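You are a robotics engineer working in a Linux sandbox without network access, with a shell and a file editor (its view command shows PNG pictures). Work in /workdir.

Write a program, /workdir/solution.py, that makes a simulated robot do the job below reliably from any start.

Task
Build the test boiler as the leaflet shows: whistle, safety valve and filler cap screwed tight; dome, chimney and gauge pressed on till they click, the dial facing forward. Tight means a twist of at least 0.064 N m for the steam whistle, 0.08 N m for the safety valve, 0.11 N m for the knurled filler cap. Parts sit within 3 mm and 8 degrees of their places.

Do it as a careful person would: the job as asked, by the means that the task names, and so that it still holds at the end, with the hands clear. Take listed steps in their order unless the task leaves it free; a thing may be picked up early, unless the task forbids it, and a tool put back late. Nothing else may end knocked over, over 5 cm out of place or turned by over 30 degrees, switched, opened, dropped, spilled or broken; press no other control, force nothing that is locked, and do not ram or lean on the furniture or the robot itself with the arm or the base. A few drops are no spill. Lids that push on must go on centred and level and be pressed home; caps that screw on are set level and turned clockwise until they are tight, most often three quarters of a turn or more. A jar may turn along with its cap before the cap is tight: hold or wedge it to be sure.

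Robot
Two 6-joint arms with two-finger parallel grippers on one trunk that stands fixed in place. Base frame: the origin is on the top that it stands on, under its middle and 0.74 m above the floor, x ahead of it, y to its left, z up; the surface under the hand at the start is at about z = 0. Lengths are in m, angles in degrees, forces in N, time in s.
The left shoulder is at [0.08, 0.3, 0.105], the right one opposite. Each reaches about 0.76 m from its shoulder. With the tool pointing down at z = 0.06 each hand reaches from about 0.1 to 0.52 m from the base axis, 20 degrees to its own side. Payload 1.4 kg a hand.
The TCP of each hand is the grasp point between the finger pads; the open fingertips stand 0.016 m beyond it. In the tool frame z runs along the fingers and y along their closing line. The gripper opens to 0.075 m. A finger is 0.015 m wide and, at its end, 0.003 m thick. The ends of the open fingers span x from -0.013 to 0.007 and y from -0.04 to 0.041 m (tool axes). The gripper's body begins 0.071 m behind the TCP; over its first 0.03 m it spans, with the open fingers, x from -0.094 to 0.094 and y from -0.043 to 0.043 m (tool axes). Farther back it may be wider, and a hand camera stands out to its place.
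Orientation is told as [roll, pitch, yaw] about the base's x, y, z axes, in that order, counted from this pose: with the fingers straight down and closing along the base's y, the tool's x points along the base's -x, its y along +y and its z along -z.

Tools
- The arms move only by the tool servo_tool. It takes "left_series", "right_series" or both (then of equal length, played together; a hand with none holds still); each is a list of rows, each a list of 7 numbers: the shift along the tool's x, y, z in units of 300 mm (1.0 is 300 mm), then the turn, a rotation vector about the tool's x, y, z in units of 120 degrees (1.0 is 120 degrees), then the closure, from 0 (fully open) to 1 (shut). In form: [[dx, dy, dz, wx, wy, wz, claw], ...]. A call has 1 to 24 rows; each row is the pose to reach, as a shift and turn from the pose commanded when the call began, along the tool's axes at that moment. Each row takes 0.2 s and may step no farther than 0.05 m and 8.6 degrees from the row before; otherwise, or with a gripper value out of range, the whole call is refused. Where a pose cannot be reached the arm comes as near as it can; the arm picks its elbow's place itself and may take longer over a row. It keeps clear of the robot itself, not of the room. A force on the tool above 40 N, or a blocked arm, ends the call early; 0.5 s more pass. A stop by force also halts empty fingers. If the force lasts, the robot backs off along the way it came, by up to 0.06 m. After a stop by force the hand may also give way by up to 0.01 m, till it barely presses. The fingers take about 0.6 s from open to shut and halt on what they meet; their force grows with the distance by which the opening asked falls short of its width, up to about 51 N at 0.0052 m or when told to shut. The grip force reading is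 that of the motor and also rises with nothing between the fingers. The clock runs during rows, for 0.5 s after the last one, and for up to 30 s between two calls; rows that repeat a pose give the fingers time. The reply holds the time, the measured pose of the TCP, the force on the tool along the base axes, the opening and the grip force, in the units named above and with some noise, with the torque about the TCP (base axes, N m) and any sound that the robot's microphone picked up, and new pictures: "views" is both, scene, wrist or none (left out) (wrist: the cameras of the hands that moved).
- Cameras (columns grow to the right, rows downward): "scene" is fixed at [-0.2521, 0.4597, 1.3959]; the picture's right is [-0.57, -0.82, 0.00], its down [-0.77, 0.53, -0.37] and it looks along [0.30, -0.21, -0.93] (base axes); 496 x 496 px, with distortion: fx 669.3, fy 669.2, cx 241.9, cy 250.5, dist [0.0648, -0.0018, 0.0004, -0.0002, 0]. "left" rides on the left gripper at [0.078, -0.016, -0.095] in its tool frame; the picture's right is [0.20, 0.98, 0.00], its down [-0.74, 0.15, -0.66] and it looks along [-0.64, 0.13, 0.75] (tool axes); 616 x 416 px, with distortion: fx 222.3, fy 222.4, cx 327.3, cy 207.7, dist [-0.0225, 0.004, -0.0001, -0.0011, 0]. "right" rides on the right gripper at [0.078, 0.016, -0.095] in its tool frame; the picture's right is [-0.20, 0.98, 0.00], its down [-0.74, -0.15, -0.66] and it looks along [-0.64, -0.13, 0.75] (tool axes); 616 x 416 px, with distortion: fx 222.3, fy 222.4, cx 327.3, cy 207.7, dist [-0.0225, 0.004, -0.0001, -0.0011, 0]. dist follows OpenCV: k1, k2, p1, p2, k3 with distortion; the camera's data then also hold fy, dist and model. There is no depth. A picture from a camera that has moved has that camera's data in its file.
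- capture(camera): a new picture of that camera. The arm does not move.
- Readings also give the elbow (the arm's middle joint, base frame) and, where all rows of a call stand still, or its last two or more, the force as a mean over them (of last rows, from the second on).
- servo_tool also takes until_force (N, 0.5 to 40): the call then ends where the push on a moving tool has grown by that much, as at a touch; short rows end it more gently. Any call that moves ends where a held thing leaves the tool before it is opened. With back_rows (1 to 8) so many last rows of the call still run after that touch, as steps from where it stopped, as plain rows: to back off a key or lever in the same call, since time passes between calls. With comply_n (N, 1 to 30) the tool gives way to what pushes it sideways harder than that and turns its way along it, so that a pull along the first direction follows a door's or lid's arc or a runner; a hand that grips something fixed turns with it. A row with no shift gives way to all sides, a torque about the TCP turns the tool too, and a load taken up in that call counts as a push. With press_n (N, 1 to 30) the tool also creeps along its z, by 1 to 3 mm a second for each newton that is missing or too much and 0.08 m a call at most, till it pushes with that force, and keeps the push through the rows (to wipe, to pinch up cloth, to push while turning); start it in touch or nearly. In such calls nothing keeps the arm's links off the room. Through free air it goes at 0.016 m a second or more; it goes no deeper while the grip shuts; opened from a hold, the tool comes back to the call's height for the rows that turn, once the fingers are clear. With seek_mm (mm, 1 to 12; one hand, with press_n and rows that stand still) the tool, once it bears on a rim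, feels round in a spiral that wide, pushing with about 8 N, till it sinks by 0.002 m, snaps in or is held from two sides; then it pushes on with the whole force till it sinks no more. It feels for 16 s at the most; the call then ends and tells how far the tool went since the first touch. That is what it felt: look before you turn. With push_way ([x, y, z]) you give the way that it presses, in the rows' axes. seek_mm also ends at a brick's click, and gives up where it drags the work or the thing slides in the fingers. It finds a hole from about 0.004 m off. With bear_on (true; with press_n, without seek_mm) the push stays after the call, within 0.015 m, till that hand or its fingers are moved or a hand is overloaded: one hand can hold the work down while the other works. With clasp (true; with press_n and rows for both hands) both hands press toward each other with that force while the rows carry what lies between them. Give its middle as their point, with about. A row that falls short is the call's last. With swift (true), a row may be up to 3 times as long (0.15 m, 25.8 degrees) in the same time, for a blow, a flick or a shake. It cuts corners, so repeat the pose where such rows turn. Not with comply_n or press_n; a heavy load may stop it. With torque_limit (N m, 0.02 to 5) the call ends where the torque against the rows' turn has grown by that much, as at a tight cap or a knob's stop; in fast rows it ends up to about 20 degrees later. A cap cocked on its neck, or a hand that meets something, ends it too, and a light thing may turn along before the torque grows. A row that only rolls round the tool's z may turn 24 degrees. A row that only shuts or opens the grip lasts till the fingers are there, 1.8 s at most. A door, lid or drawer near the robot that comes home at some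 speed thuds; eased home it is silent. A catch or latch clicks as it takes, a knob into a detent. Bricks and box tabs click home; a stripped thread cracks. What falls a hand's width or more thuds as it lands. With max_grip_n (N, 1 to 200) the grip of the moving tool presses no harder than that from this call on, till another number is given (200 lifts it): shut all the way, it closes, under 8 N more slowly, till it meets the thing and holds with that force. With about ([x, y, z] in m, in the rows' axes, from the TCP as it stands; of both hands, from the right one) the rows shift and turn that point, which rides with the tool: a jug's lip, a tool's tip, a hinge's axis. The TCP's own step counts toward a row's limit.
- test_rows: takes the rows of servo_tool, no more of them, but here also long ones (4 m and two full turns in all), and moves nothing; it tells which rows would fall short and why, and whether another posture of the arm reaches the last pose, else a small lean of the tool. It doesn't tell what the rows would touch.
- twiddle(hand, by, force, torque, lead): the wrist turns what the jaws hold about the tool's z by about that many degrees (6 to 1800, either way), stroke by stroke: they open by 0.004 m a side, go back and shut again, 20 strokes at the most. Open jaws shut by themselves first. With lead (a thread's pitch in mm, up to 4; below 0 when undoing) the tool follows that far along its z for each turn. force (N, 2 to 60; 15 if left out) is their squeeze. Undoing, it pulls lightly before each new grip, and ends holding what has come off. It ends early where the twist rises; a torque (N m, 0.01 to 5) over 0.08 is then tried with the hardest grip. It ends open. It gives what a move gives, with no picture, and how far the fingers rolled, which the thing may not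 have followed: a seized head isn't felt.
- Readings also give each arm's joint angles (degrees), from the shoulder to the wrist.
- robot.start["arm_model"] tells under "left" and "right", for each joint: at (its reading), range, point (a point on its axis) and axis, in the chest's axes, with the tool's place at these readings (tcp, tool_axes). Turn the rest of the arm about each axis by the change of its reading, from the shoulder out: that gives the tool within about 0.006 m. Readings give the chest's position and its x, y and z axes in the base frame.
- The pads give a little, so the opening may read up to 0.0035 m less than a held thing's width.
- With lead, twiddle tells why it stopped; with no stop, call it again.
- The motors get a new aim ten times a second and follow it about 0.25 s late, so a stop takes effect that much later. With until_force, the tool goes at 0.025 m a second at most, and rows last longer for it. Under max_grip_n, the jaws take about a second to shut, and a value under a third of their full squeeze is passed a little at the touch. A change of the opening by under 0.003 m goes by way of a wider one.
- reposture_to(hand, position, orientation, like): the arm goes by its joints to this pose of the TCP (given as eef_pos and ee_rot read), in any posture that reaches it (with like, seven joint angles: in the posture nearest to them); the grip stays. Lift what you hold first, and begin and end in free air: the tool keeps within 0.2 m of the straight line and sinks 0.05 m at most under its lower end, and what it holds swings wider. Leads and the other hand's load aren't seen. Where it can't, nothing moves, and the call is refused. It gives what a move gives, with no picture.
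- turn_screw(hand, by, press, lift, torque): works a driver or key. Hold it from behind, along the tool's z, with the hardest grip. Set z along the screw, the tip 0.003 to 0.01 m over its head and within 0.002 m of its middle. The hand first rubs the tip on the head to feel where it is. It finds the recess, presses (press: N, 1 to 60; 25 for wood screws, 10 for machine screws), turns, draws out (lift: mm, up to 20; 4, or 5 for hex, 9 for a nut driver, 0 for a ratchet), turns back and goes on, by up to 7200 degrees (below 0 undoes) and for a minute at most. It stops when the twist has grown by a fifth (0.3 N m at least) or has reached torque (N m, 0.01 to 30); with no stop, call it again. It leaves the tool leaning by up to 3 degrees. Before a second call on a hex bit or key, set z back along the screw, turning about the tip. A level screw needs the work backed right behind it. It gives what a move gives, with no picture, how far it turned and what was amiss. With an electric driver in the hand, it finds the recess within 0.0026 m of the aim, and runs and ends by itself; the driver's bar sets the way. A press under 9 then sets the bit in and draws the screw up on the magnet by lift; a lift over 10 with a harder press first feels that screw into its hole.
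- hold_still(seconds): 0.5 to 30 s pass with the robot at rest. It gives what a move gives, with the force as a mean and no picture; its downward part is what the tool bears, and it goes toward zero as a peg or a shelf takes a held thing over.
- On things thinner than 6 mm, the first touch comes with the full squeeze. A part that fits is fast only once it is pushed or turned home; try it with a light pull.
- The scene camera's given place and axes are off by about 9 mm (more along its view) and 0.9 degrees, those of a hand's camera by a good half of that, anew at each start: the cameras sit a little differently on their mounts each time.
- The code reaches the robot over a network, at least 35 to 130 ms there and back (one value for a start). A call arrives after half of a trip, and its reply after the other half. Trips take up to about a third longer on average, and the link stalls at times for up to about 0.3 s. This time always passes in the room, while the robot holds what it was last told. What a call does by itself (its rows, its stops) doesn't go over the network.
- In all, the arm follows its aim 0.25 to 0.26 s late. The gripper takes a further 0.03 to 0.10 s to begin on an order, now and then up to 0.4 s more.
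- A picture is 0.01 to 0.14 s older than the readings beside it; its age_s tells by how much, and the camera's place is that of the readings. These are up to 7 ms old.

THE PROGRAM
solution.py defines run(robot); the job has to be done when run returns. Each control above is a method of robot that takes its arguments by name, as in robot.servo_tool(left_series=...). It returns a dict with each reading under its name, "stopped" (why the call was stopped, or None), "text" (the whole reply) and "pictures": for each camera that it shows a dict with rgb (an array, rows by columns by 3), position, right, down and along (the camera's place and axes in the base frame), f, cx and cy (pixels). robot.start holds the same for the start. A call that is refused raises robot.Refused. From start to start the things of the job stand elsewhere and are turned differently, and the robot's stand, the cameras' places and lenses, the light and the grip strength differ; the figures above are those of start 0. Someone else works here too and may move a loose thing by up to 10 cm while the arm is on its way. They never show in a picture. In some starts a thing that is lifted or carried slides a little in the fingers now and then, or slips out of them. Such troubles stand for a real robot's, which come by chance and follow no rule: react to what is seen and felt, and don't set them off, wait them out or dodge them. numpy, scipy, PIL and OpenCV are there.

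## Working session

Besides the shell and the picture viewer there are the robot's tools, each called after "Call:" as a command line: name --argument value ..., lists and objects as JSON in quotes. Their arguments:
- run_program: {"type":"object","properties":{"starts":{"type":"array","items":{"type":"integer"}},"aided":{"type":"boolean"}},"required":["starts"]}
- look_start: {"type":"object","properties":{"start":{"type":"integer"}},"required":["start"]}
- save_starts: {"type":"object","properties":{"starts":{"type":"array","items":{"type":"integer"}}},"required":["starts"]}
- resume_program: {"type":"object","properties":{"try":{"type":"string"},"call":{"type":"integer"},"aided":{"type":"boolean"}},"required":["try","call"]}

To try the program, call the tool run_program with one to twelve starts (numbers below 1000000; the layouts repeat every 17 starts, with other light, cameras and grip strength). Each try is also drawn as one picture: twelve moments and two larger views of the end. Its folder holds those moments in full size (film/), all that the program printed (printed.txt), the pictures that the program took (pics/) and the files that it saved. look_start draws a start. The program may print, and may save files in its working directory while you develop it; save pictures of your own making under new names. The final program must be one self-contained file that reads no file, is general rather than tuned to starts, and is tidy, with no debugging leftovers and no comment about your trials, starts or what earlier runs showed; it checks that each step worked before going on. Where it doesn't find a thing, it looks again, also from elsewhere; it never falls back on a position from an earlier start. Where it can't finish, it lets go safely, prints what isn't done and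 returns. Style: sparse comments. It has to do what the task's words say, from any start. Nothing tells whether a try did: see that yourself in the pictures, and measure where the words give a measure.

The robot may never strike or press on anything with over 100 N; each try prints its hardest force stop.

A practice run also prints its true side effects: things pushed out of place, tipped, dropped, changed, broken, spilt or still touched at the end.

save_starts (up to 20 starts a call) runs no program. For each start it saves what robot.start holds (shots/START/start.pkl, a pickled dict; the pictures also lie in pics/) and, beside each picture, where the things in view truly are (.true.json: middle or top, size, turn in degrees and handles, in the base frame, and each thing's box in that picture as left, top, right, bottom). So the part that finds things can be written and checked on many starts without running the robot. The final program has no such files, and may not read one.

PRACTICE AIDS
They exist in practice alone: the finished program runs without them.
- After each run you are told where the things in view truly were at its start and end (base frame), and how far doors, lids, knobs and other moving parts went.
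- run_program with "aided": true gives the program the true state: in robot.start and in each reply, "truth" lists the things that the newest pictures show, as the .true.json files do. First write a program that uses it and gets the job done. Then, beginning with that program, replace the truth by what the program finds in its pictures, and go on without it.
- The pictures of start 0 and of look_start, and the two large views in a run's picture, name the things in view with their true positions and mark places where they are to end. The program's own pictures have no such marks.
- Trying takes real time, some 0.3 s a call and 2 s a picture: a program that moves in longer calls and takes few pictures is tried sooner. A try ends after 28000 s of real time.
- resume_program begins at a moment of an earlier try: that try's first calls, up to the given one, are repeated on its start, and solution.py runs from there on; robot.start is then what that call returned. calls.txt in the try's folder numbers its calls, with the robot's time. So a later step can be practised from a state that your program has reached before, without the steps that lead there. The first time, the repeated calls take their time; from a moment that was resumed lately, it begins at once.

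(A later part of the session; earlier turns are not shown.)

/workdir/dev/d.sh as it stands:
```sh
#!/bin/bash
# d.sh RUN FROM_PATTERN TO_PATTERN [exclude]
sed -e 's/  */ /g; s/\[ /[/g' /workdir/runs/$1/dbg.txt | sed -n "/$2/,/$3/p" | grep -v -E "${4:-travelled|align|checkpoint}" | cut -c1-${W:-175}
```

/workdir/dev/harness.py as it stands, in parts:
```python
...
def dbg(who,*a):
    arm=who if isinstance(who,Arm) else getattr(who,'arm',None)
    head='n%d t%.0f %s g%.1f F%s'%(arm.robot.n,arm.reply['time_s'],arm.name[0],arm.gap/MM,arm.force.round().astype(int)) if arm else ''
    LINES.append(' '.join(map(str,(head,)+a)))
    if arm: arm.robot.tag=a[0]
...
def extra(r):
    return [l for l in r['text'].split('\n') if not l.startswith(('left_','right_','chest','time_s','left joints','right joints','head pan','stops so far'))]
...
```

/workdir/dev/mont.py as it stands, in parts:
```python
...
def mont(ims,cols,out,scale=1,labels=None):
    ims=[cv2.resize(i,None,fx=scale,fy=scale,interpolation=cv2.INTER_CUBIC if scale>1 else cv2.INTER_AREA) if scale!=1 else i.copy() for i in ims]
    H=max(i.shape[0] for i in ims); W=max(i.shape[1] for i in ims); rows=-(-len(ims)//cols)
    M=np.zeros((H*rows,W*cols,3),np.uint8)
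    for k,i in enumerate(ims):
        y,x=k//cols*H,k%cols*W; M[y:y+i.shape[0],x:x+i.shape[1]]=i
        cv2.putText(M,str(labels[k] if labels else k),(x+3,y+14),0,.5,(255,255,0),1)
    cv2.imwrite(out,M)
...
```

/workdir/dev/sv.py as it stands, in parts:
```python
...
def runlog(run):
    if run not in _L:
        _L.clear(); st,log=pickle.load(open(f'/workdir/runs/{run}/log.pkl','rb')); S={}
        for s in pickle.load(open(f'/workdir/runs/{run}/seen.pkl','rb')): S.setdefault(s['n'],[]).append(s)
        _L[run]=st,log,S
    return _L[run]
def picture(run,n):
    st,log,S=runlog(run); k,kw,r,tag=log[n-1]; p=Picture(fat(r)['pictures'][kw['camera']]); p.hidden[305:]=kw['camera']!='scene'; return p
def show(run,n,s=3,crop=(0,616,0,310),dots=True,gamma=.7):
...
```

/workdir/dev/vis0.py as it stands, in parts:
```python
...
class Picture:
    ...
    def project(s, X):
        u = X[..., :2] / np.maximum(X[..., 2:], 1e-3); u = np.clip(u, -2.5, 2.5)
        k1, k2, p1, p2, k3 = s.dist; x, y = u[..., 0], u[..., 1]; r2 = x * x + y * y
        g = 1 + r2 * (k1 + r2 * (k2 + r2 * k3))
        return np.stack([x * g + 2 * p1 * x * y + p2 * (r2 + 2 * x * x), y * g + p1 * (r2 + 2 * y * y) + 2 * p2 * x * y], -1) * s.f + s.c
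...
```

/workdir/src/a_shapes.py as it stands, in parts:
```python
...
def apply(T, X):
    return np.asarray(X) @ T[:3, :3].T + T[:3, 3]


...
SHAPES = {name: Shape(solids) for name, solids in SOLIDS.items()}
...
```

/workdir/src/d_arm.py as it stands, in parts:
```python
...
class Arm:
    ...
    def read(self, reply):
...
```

View /workdir/v/a.png

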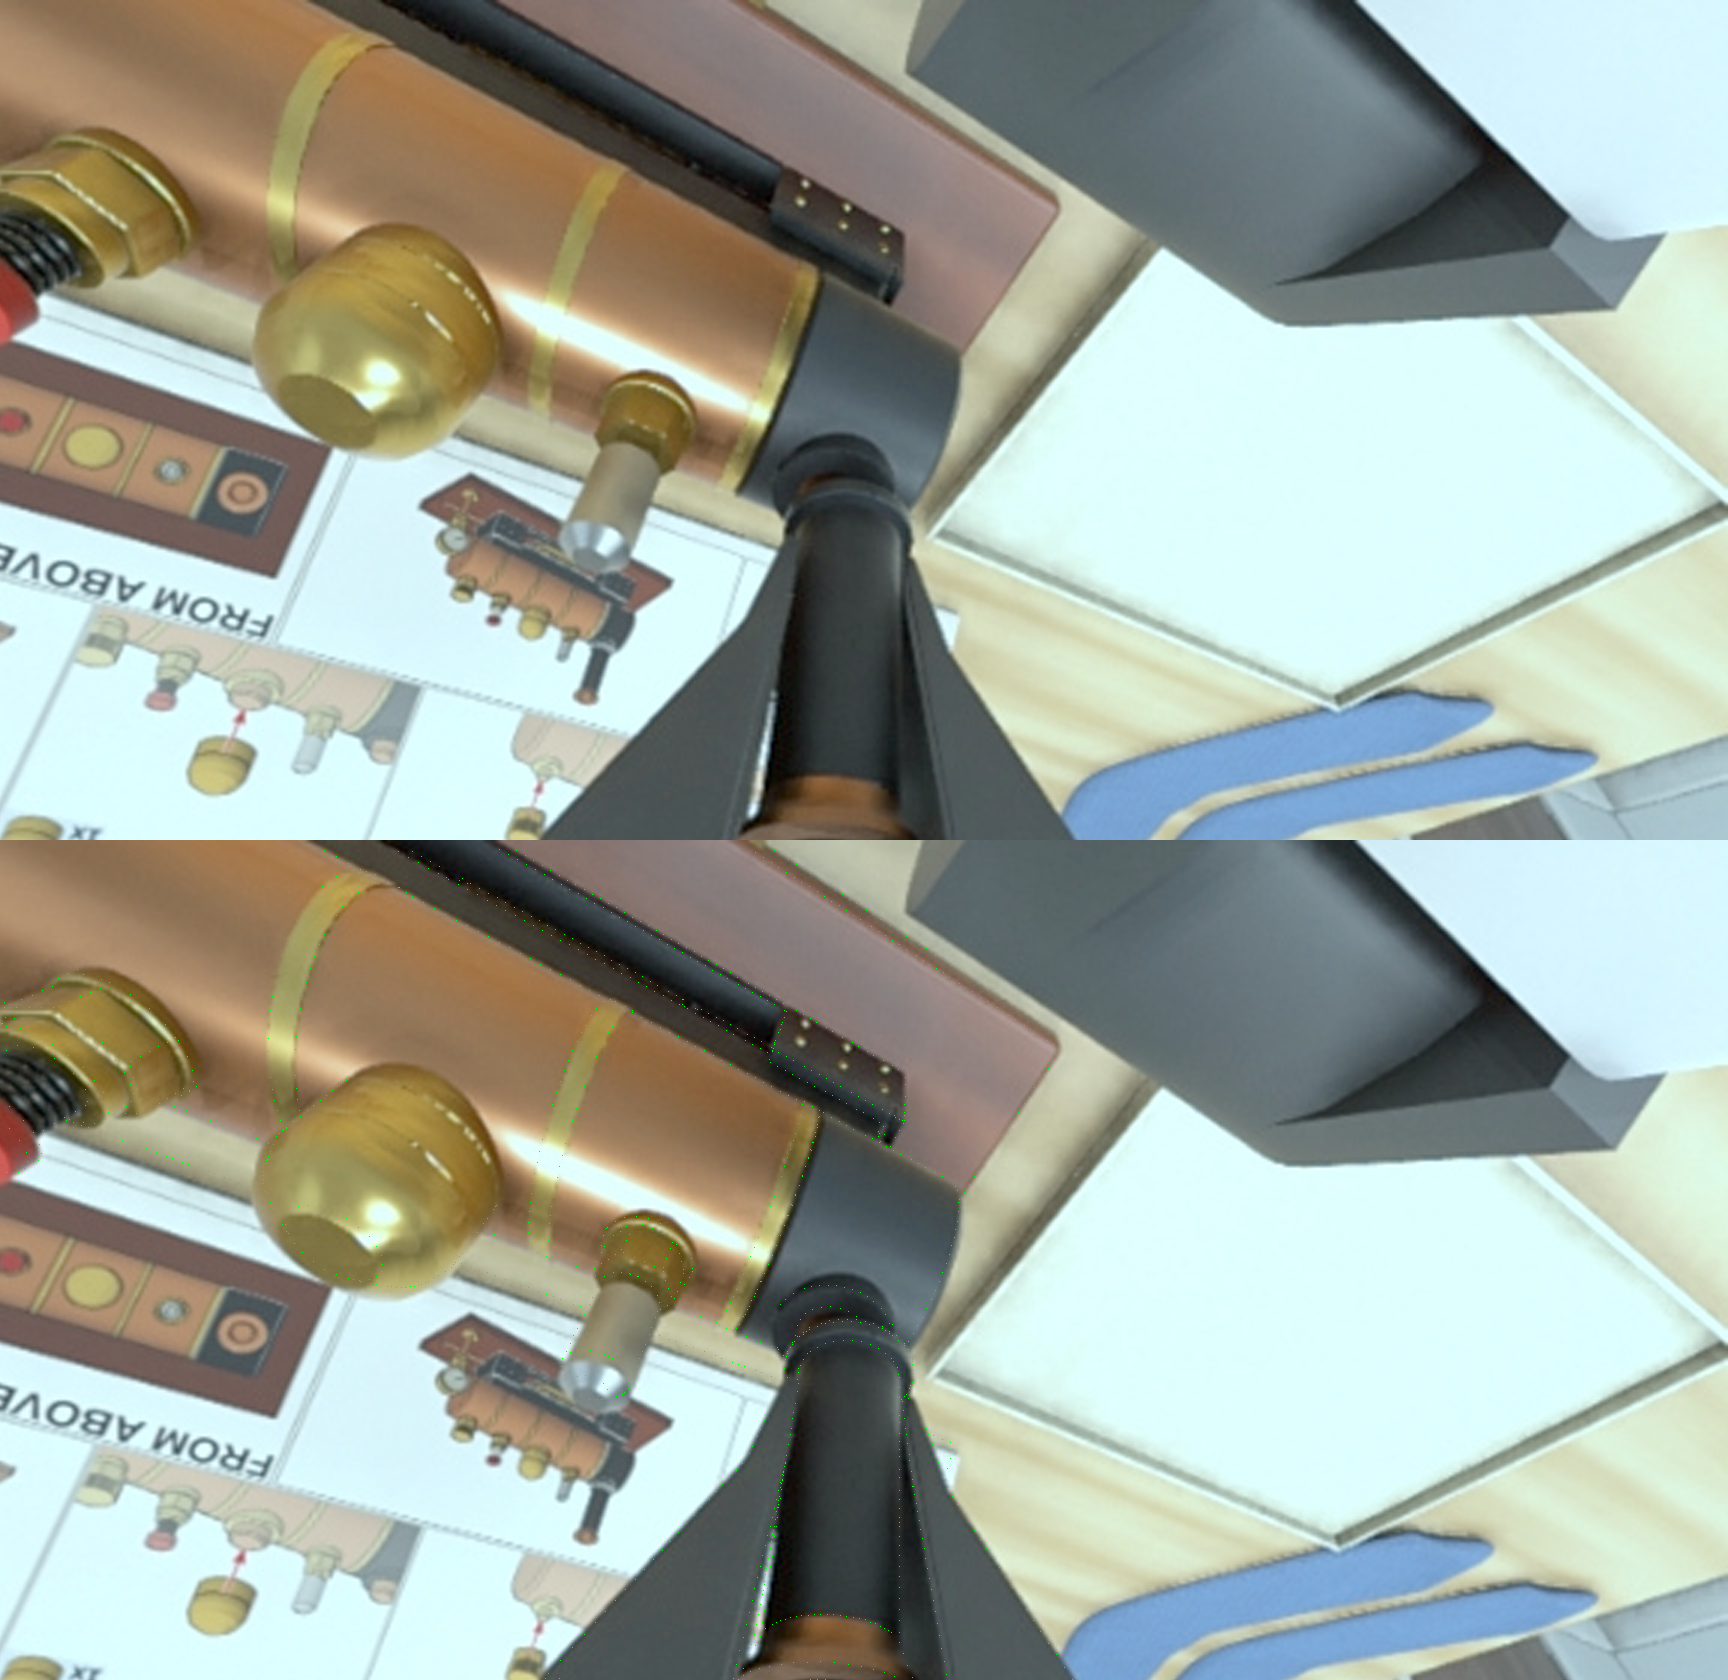

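```bash
cd /workdir; cat > /tmp/a.py <<'E'
exec(open('/workdir/dev/sv.py').read())
ims=[show('030_start54',n,6,c,d,.5) for d in (0,1) for n,c in ((509,(280,370,130,215)),(494,(280,370,130,215)),(487,(300,390,40,125)))]
mont(ims,3,'/workdir/v/a.png')
E
python3 /tmp/a.py
```

```text
(no output)
```

View /workdir/v/a.png

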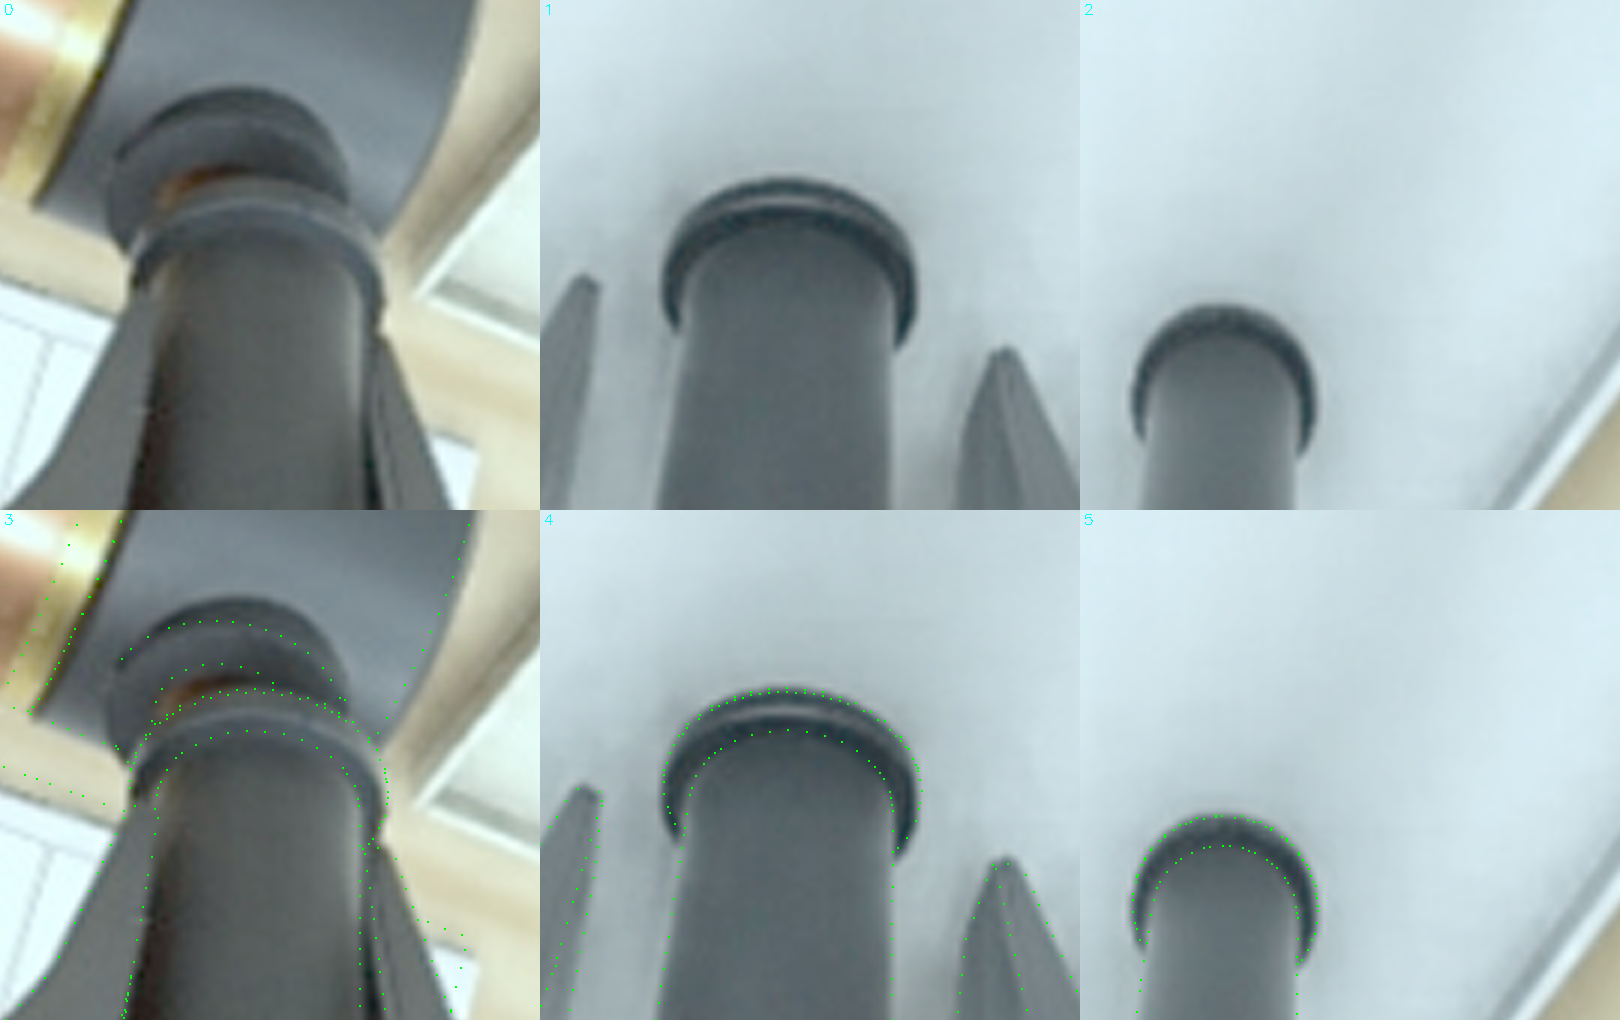

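```bash
cd /workdir; cat > /tmp/a.py <<'E'
exec(open('/workdir/dev/sv.py').read())
st,log,S=runlog('030_start55')
for i in range(42,len(log)):
    k,kw,r,tag=log[i]
    if k=='servo_tool': print(i+1,r['time_s'],len(kw.get('left_series',[])),r['left_eef_pos'],r['left_ee_rot'],r['left_finger_gap'],r['left_wrist_force'],extra(r))
    if k=='capture': print(i+1,kw,[(t['name'][:10],t['centre'],t['yaw'],t['tilt']) for t in r['truth'] if t['name'][:7] in('copper ','ceramic','shallow')])
ims=[show('030_start55',n,1,(0,616,0,416),0) for n in (44,50)]+[show('030_start56',n,1,(0,616,0,416),0) for n in (343,364)]
mont(ims,2,'/workdir/v/a.png')
E
python3 /tmp/a.py | cut -c1-260
```

```text
43 62.5 3 [0.2095, 0.4899, 0.0448] [18.5, 3.2, 89.2] 0.0555 [-0.9, -0.8, 0.3] []
44 {'camera': 'left'} [('ceramic bu', [0.154, 0.515, 0.012], -87.0, 0), ('copper boi', [0.207, 0.495, 0.042], -90.0, 0), ('shallow cr', [0.175, 0.495, 0.007], -90.0, 0), ('shallow wh', [0.175, -0.105, 0.007], -90.0, 0)]
45 65.6 6 [0.2095, 0.4892, 0.064] [18.5, 3.6, 89.5] 0.055 [0.1, -0.8, -2.0] []
47 69.0 7 [0.2917, 0.3542, 0.0906] [4.0, -1.2, 89.1] 0.055 [3.1, 1.4, -4.3] []
48 71.1 8 [0.224, 0.2156, 0.1184] [1.9, 3.4, 87.9] 0.055 [1.2, 0.3, -2.9] []
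49 72.9 6 [0.1687, 0.1891, 0.1205] [4.3, 4.4, 89.0] 0.055 [1.6, 0.7, -4.3] []
50 {'camera': 'left'} [('ceramic bu', [0.163, 0.494, 0.012], -89.0, 0), ('copper boi', [0.171, 0.192, 0.103], -90.0, 24), ('shallow cr', [0.184, 0.473, 0.007], -92.0, 0), ('shallow wh', [0.175, -0.105, 0.007], -90.0, 0)]
51 {'camera': 'left'} [('ceramic bu', [0.163, 0.494, 0.012], -89.0, 0), ('copper boi', [0.17, 0.192, 0.103], -90.0, 24), ('shallow cr', [0.184, 0.473, 0.007], -92.0, 0), ('shallow wh', [0.175, -0.105, 0.007], -90.0, 0)]
52 {'camera': 'scene'} [('ceramic bu', [0.163, 0.494, 0.012], -89.0, 0), ('copper boi', [0.17, 0.192, 0.103], -90.0, 24), ('shallow cr', [0.184, 0.473, 0.007], -92.0, 0), ('shallow wh', [0.175, -0.105, 0.007], -90.0, 0)]
53 77.1 5 [0.1731, 0.1886, 0.1227] [1.7, 4.2, 88.8] 0.055 [-0.5, 1.5, -7.4] []
55 79.5 8 [0.2504, 0.2972, 0.1492] [0.2, -0.1, 90.3] 0.055 [-2.1, -0.7, -8.0] []
56 81.5 7 [0.2392, 0.4494, 0.0969] [15.0, -0.3, 90.9] 0.055 [-2.5, -2.6, -6.0] []
57 83.0 5 [0.2127, 0.491, 0.079] [19.1, 2.6, 90.1] 0.055 [-2.2, -2.3, -5.6] []
58 84.6 5 [0.2124, 0.4908, 0.0625] [19.2, 3.2, 89.8] 0.055 [0.4, -0.5, -3.8] []
59 86.0 4 [0.2139, 0.4918, 0.0608] [19.1, 3.1, 89.6] 0.055 [0.7, -0.1, 7.2] []
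60 87.3 3 [0.2137, 0.4919, 0.0556] [19.2, 3.3, 89.7] 0.0739 [-0.6, -0.6, 1.4] []
61 91.3 16 [0.2169, 0.491, 0.1128] [16.0, 1.4, 88.8] 0.0739 [-2.5, -1.5, -1.4] []
63 94.4 12 [0.3171, 0.3786, 0.2784] [-3.5, -27.0, 32.2] 0.0739 [0.1, -0.5, -1.6] []
64 96.8 9 [0.2966, 0.3005, 0.3644] [-0.2, -45.8, 0.4] 0.0739 [0.4, 1.1, -2.5] []
```

View /workdir/v/a.png

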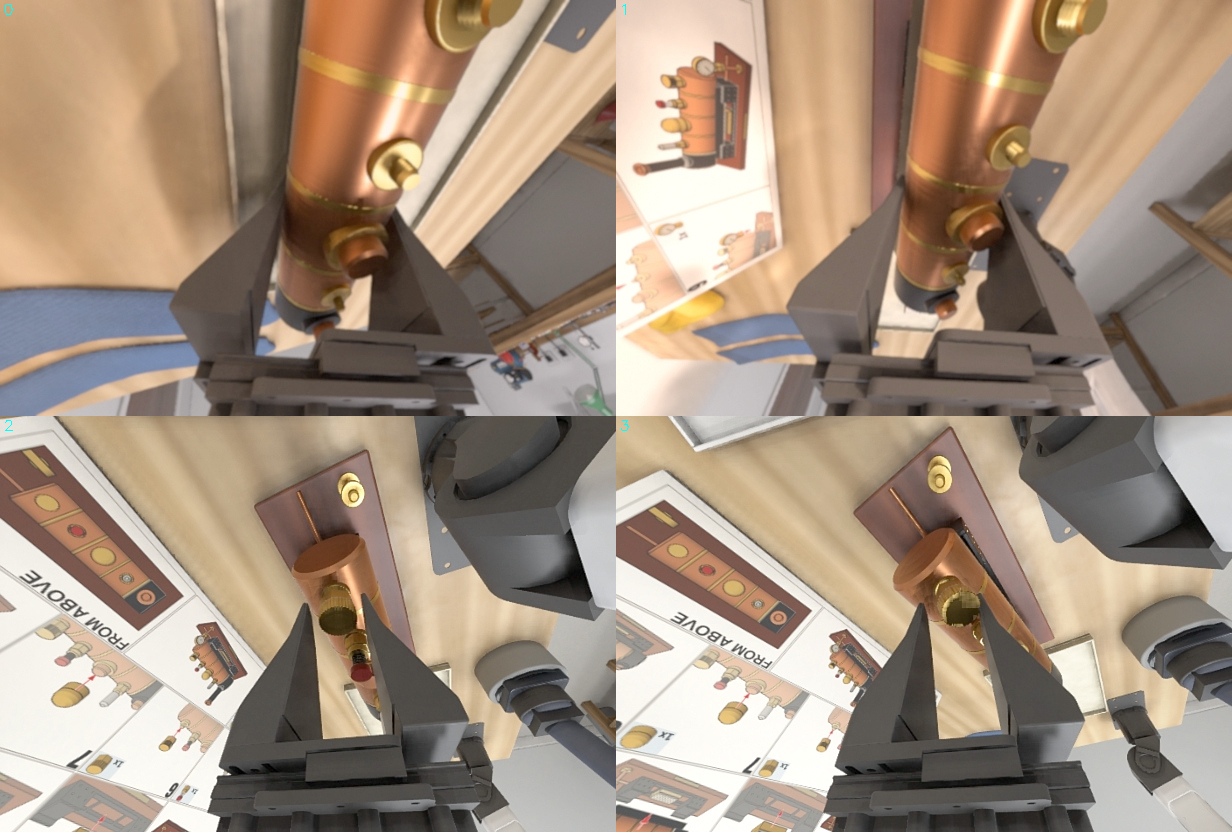

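```bash
cd /workdir; cat > dev/t9.py <<'E'
import sys,re,glob,numpy as np
for f in sorted(glob.glob('runs/%s_*/dbg.txt'%sys.argv[1])):
    last=None
    for l in open(f):
        if 'PLAN' in l: part=l.split('PLAN')[1].split()[0]; last=None
        m=re.search(r'hand \[(.*?)\]',l) or re.search(r'held \[.*?\] \[(.*?)\]',l)
        if 'sounded' in l: last=None
        if m:
            v=np.array(m.group(1).split(),float)
            if last is not None and (abs(v-last)>2).any(): print(f[5:16],part,l.split(' F')[0],(v-last).round(1),re.search(r'err.*?tilt\d+',l).group(0))
            last=v
E
python3 dev/t9.py 030; for r in 56 58 61; do echo == $r; W=170 dev/d.sh 030_start$r PLAN.gauge zzz "travelled|align|checkpoint|orient|sunk|look" | tail -12; done; echo == 60;  W=130 dev/d.sh 030_start60 PLAN.gauge zzz "travelled|align|checkpoint|orient|sunk|sight|look" | head -16;
```

```text
030_start52 burner n48 t72 l g29.8 [-3.4 -0.2 -2.  -0.4  2.3  0.1] err[-0.2  0.5  0.3] tilt5
030_start54 dome n449 t978 l g29.0 [ 1.5 -0.1 -2.2 -0.1 -1.  -0.1] err[-1.9  2.4  4.9] tilt0
030_start55 barrel n50 t73 l g55.0 [-0.9 -0.1 15.2 -0.   0.2 -0. ] err[ -2.1 -21.5   7.4] tilt24
030_start57 cap n423 t923 l g20.1 [ 0.1 -0.  -0.6  0.1  2.7 -0.3] err[-0.8 -1.9  0.9] tilt1
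030_start60 burner n41 t62 l g29.5 [ 0.8  0.1  0.1  0.3 -3.8 -0.2] err[-0.2 -1.1 -1.5] tilt2
== 56
== 58
n672 t1469 r g39.6 F[0 0 -2] PLAN gauge [4.41 -1.91 39. 115.46 -119.84 -35.3 ] 0.0 real 2118
n677 t1476 r g49.0 F[-1 4 -2] sight [0.67 n286 s1.0 g0.00] [22.39 -32.03 51.44 -6.31 3.04 -0.02] err[-1.4 -1.2 -0.7] tilt0
n679 t1482 r g49.0 F[1 -2 1] sight [0.60 n338 s1.8 g0.01] [3.31 1.46 12.97 -0.8 0.28 0.36] err[-1.4 -1.1 -0.7] tilt0
n681 t1484 r g49.0 F[1 0 2] sight [0.58 n358 s2.1 g0.03] [-3.02 -3.24 0.73 0.67 -0.32 -0.21] err[-1.6 -1.2 -0.7] tilt0
n684 t1490 r g49.0 F[0 0 -1] sight [0.55 n361 s2.0 g0.03] [-0.54 -0.95 -0.72 0.33 -0.13 -0.18] err[-1.6 -1.2 -0.7] tilt0
n686 t1492 r g30.4 F[-1 2 0] held [0.61 n338 s1.0] [-0.69 0.26 -0.31 0.66 -0.4 -0.15] err[-1.5 -0.9 -0.2] tilt1 swell 0.004
n697 t1512 r g30.4 F[0 -2 2] STOP ["right hand out of reach, approached as far as the arm can: row 1 (row 1: the arm would meet the robot's body; short by 0.004 m and 2.0
 TROUBLE the right arm was stopped
 TRUE gauge [0.155, -0.321, 0.086] yaw -90.0 tilt 3 z [0.063, 0.11] | firebox [0.185, -0.205, 0.03] yaw -90.0 tilt 0 z [0.0, 0.06] |
== 61
n575 t1215 r g39.8 F[-1 -1 -1] PLAN gauge [4.2 -3.76 38.54 116.19 -125.24 -46.94] 0.0 real 1729
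n580 t1222 r g49.0 F[-2 4 -1] sight [0.64 n308 s0.5 g0.00] [30.1 -21.41 40.31 -3.09 -0.36 -0.2 ] err[0.1 -0.8 -0.7] tilt0
n582 t1226 r g49.0 F[0 0 3] sight [0.63 n335 s0.9 g0.00] [3.05 -4.76 13.63 -0.05 -0.86 0.11] err[-0.2 -0.8 -0.7] tilt0
n584 t1228 r g49.0 F[0 0 1] sight [0.63 n366 s0.9 g0.00] [0.38 0.5 -0.36 0.02 -0.15 0.22] err[-0.5 -0.8 -0.7] tilt0
n586 t1229 r g30.5 F[0 0 3] held [0.67 n355 s0.5] [0.55 -0.02 -0.73 -0.06 -0.16 0. ] err[-0.5 -1.7 -0.6] tilt0 swell -0.002
n595 t1245 r g30.5 F[0 0 1] STOP ["right hand out of reach, approached as far as the arm can: row 1 (row 1: the arm would meet the robot's body; short by 0.009 m and 1.0 
 TROUBLE the right arm was stopped
 TRUE gauge [0.161, -0.323, 0.098] yaw -90.0 tilt 0 z [0.076, 0.121] | firebox [0.185, -0.205, 0.03] yaw -90.0 tilt 0 z [0.0, 0.06] |
== 60
n552 t36 r g75.1 F[-1 2 -2] PLAN gauge [3.76 -0. 39.44 -177.27 0. 31.26] 0.0 real 1652
n565 t1206 r g11.2 F[-1 0 6] held [0.51 n211 s0.6] [0.28 0. -0.66 -0.14 -0.7 0.03] err[0.4 -0.2 -0.7] tilt0 swell -0.000
n580 t1236 r g11.2 F[-2 -4 2] dipped [0. 4.5] [0.89 -4.35 8.62 0.08 -0.03 0.09] [0.1546, 0.0707, 0.1016] 
n581 t1236 r g11.2 F[-2 -4 2] true err[-0.6 -1.9 -0.1] tilt1
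n581 t1236 r g11.2 F[-2 -4 2] sounded [-0.57 -4.12 7.52 0.08 -0.04 0.09] err[-0.4 -0.4 -1.2] tilt1
n590 t1258 r g11.2 F[-1 -2 -1] dipped [0. 0.] [0.07 -0.08 8.44 0.08 -0.07 -0.03] [0.159, 0.0696, 0.1024] 
n591 t1258 r g11.2 F[-1 -2 -1] true err[-0.3 -0. -0.3] tilt1
n599 t1280 r g11.2 F[-1 -1 1] dipped [0. 0.] [-0.03 0.62 7.4 -0.12 -0.08 -0.16] [0.1598, 0.0697, 0.1014] 
n600 t1280 r g11.2 F[-1 -1 1] true err[0.5 0.1 -1.3] tilt1
n608 t1301 r g11.2 F[0 -2 -1] dipped [0.8 0. ] [-0.95 0.85 6.81 0.25 -0.15 -0.08] [0.16, 0.0705, 0.1007] 
n609 t1301 r g11.2 F[0 -2 -1] true err[0.6 0. -0.9] tilt1
n616 t1318 r g11.2 F[-1 -2 2] dipped [-0.8 0. ] [0.51 -0.01 7.4 -0.02 0.05 -0. ] [0.1591, 0.0689, 0.1014] 
n617 t1318 r g11.2 F[-1 -2 2] true err[-0.2 0.5 -1.3] tilt1
n626 t1341 r g11.2 F[-1 -2 0] dipped [0. 0.7] [-0.21 -0.35 7.89 0.1 -0.08 0. ] [0.1589, 0.0697, 0.1018] 
n627 t1341 r g11.2 F[-1 -2 0] true err[-0.6 0.2 -0.8] tilt1
n631 t1350 r g11.2 F[-1 -1 1] dipped [0. -0.7] [-0.54 0.8 6.95 0.01 -0.17 0.11] [0.1599, 0.0702, 0.101] 
```

```bash
cd /workdir
cat > /tmp/a.py <<'E'
exec(open('/workdir/dev/sv.py').read())
run='030_start54'; st,log,S=runlog(run); ims=[]
for name in('whistle','valve','cap','dome','gauge'):
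    ns=[n for n in S if S[n][-1]['name']==name and not S[n][-1]['held'] and len(S[n])==1]; n=ns[2]
    c=picture(run,n).project(apply(S[n][-1]['T'],SHAPES[name].bounds.mean(0))).astype(int)
    ims.append([show(run,n,4,(c[0]-42,c[0]+42,c[1]-50,c[1]+45),d,.7) for d in(0,1)])
mont([i[0] for i in ims]+[i[1] for i in ims],5,'/workdir/v/a.png')
E
python3 /tmp/a.py
```

```text
(no output)
```

View /workdir/v/a.png

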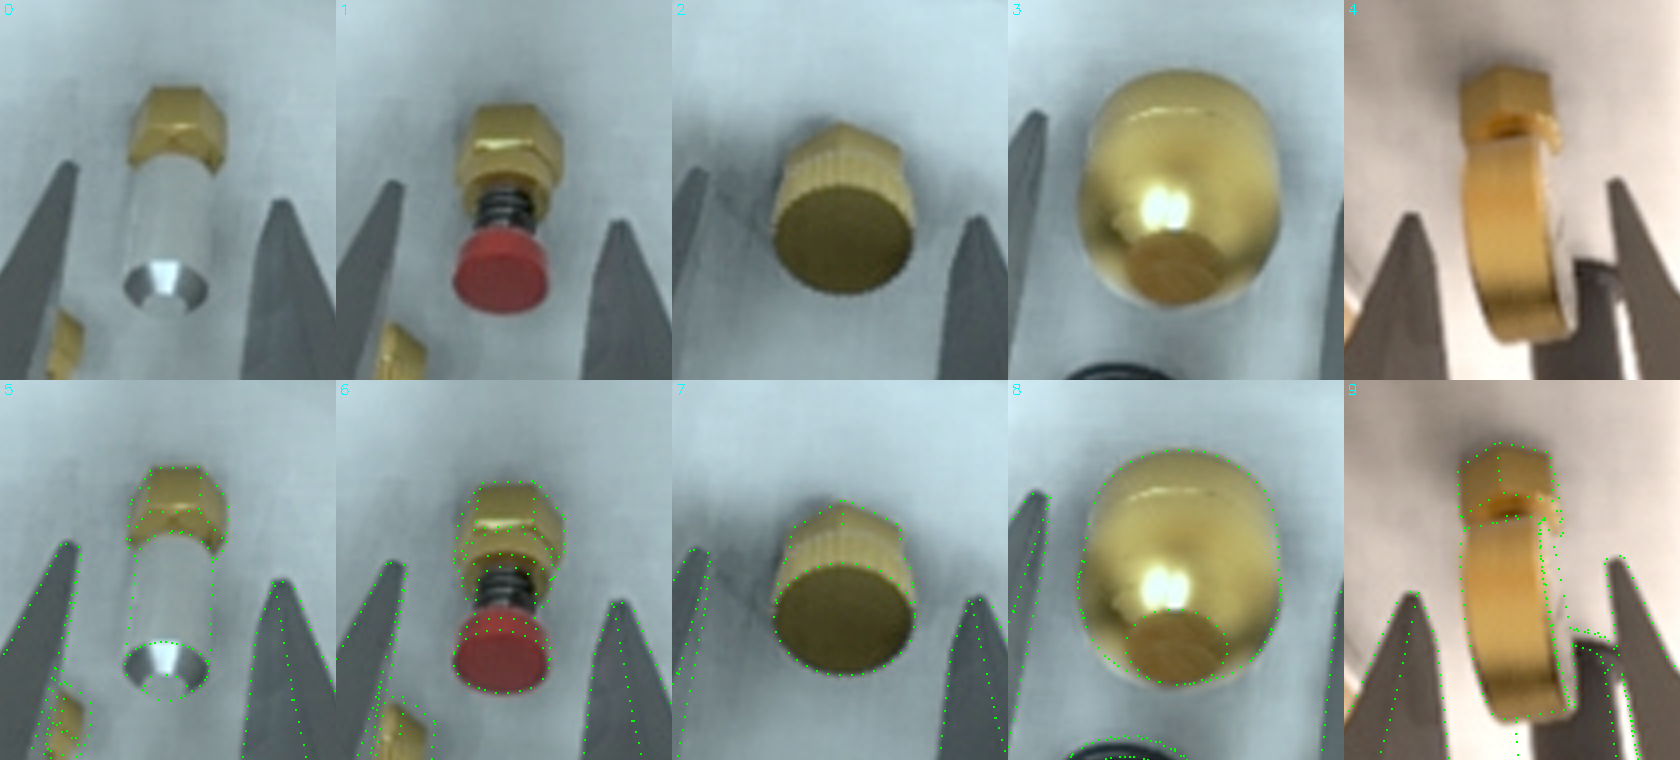

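```bash
cd /workdir; wc -l src/* dev/*
```

```text
   237 src/a_shapes.py
   175 src/b_vision.py
   150 src/c_world.py
   311 src/d_arm.py
   120 src/e_space.py
   141 src/f_parts.py
   331 src/h_step.py
    53 src/i_job.py
    11 dev/an.py
     4 dev/b1.py
    20 dev/b2.py
    12 dev/b3.py
    23 dev/ba1.py
    72 dev/base0.py
     1 dev/br_fit.pkl
    11 dev/ck.py
     3 dev/d.sh
    50 dev/dry.py
    15 dev/e1.py
    19 dev/e2.py
    26 dev/e3.py
    23 dev/e4.py
     4 dev/ed.py
    98 dev/err0.pkl
    23 dev/f1.py
     9 dev/f2.py
    17 dev/f3.py
    15 dev/f4.py
    11 dev/f5.py
    31 dev/f6.py
    20 dev/f7.py
    27 dev/f8.py
    29 dev/f9.py
    30 dev/fb_fit.pkl
    26 dev/fing_fit.pkl
    82 dev/fitlib.py
    12 dev/g1.py
    16 dev/g2.py
    26 dev/g3.py
    28 dev/g4.py
    14 dev/g5.py
    94 dev/harness.py
    11 dev/inhand.py
    18 dev/k1.py
    18 dev/mont.py
     7 dev/off.py
    38 dev/parts_fit.pkl
    33 dev/play.py
    13 dev/plot.py
    26 dev/r1.py
    21 dev/r2.py
     9 dev/reach.py
    48 dev/sfit.py
     7 dev/shorts.py
    21 dev/sv.py
    11 dev/t1.py
    17 dev/t2.py
    10 dev/t3.py
    13 dev/t4.py
    13 dev/t5.py
    19 dev/t6.py
     9 dev/t7.py
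     5 dev/t8.py
    11 dev/t9.py
   177 dev/vis0.py
    16 dev/x1.py
    40 dev/x10.py
    10 dev/x11.py
    20 dev/x12.py
    18 dev/x2.py
    23 dev/x3.py
    16 dev/x4.py
    19 dev/x5.py
    10 dev/x6.py
    24 dev/x7.py
    11 dev/x8.py
    40 dev/x9.py
    20 dev/xlib.py
  3242 total
```

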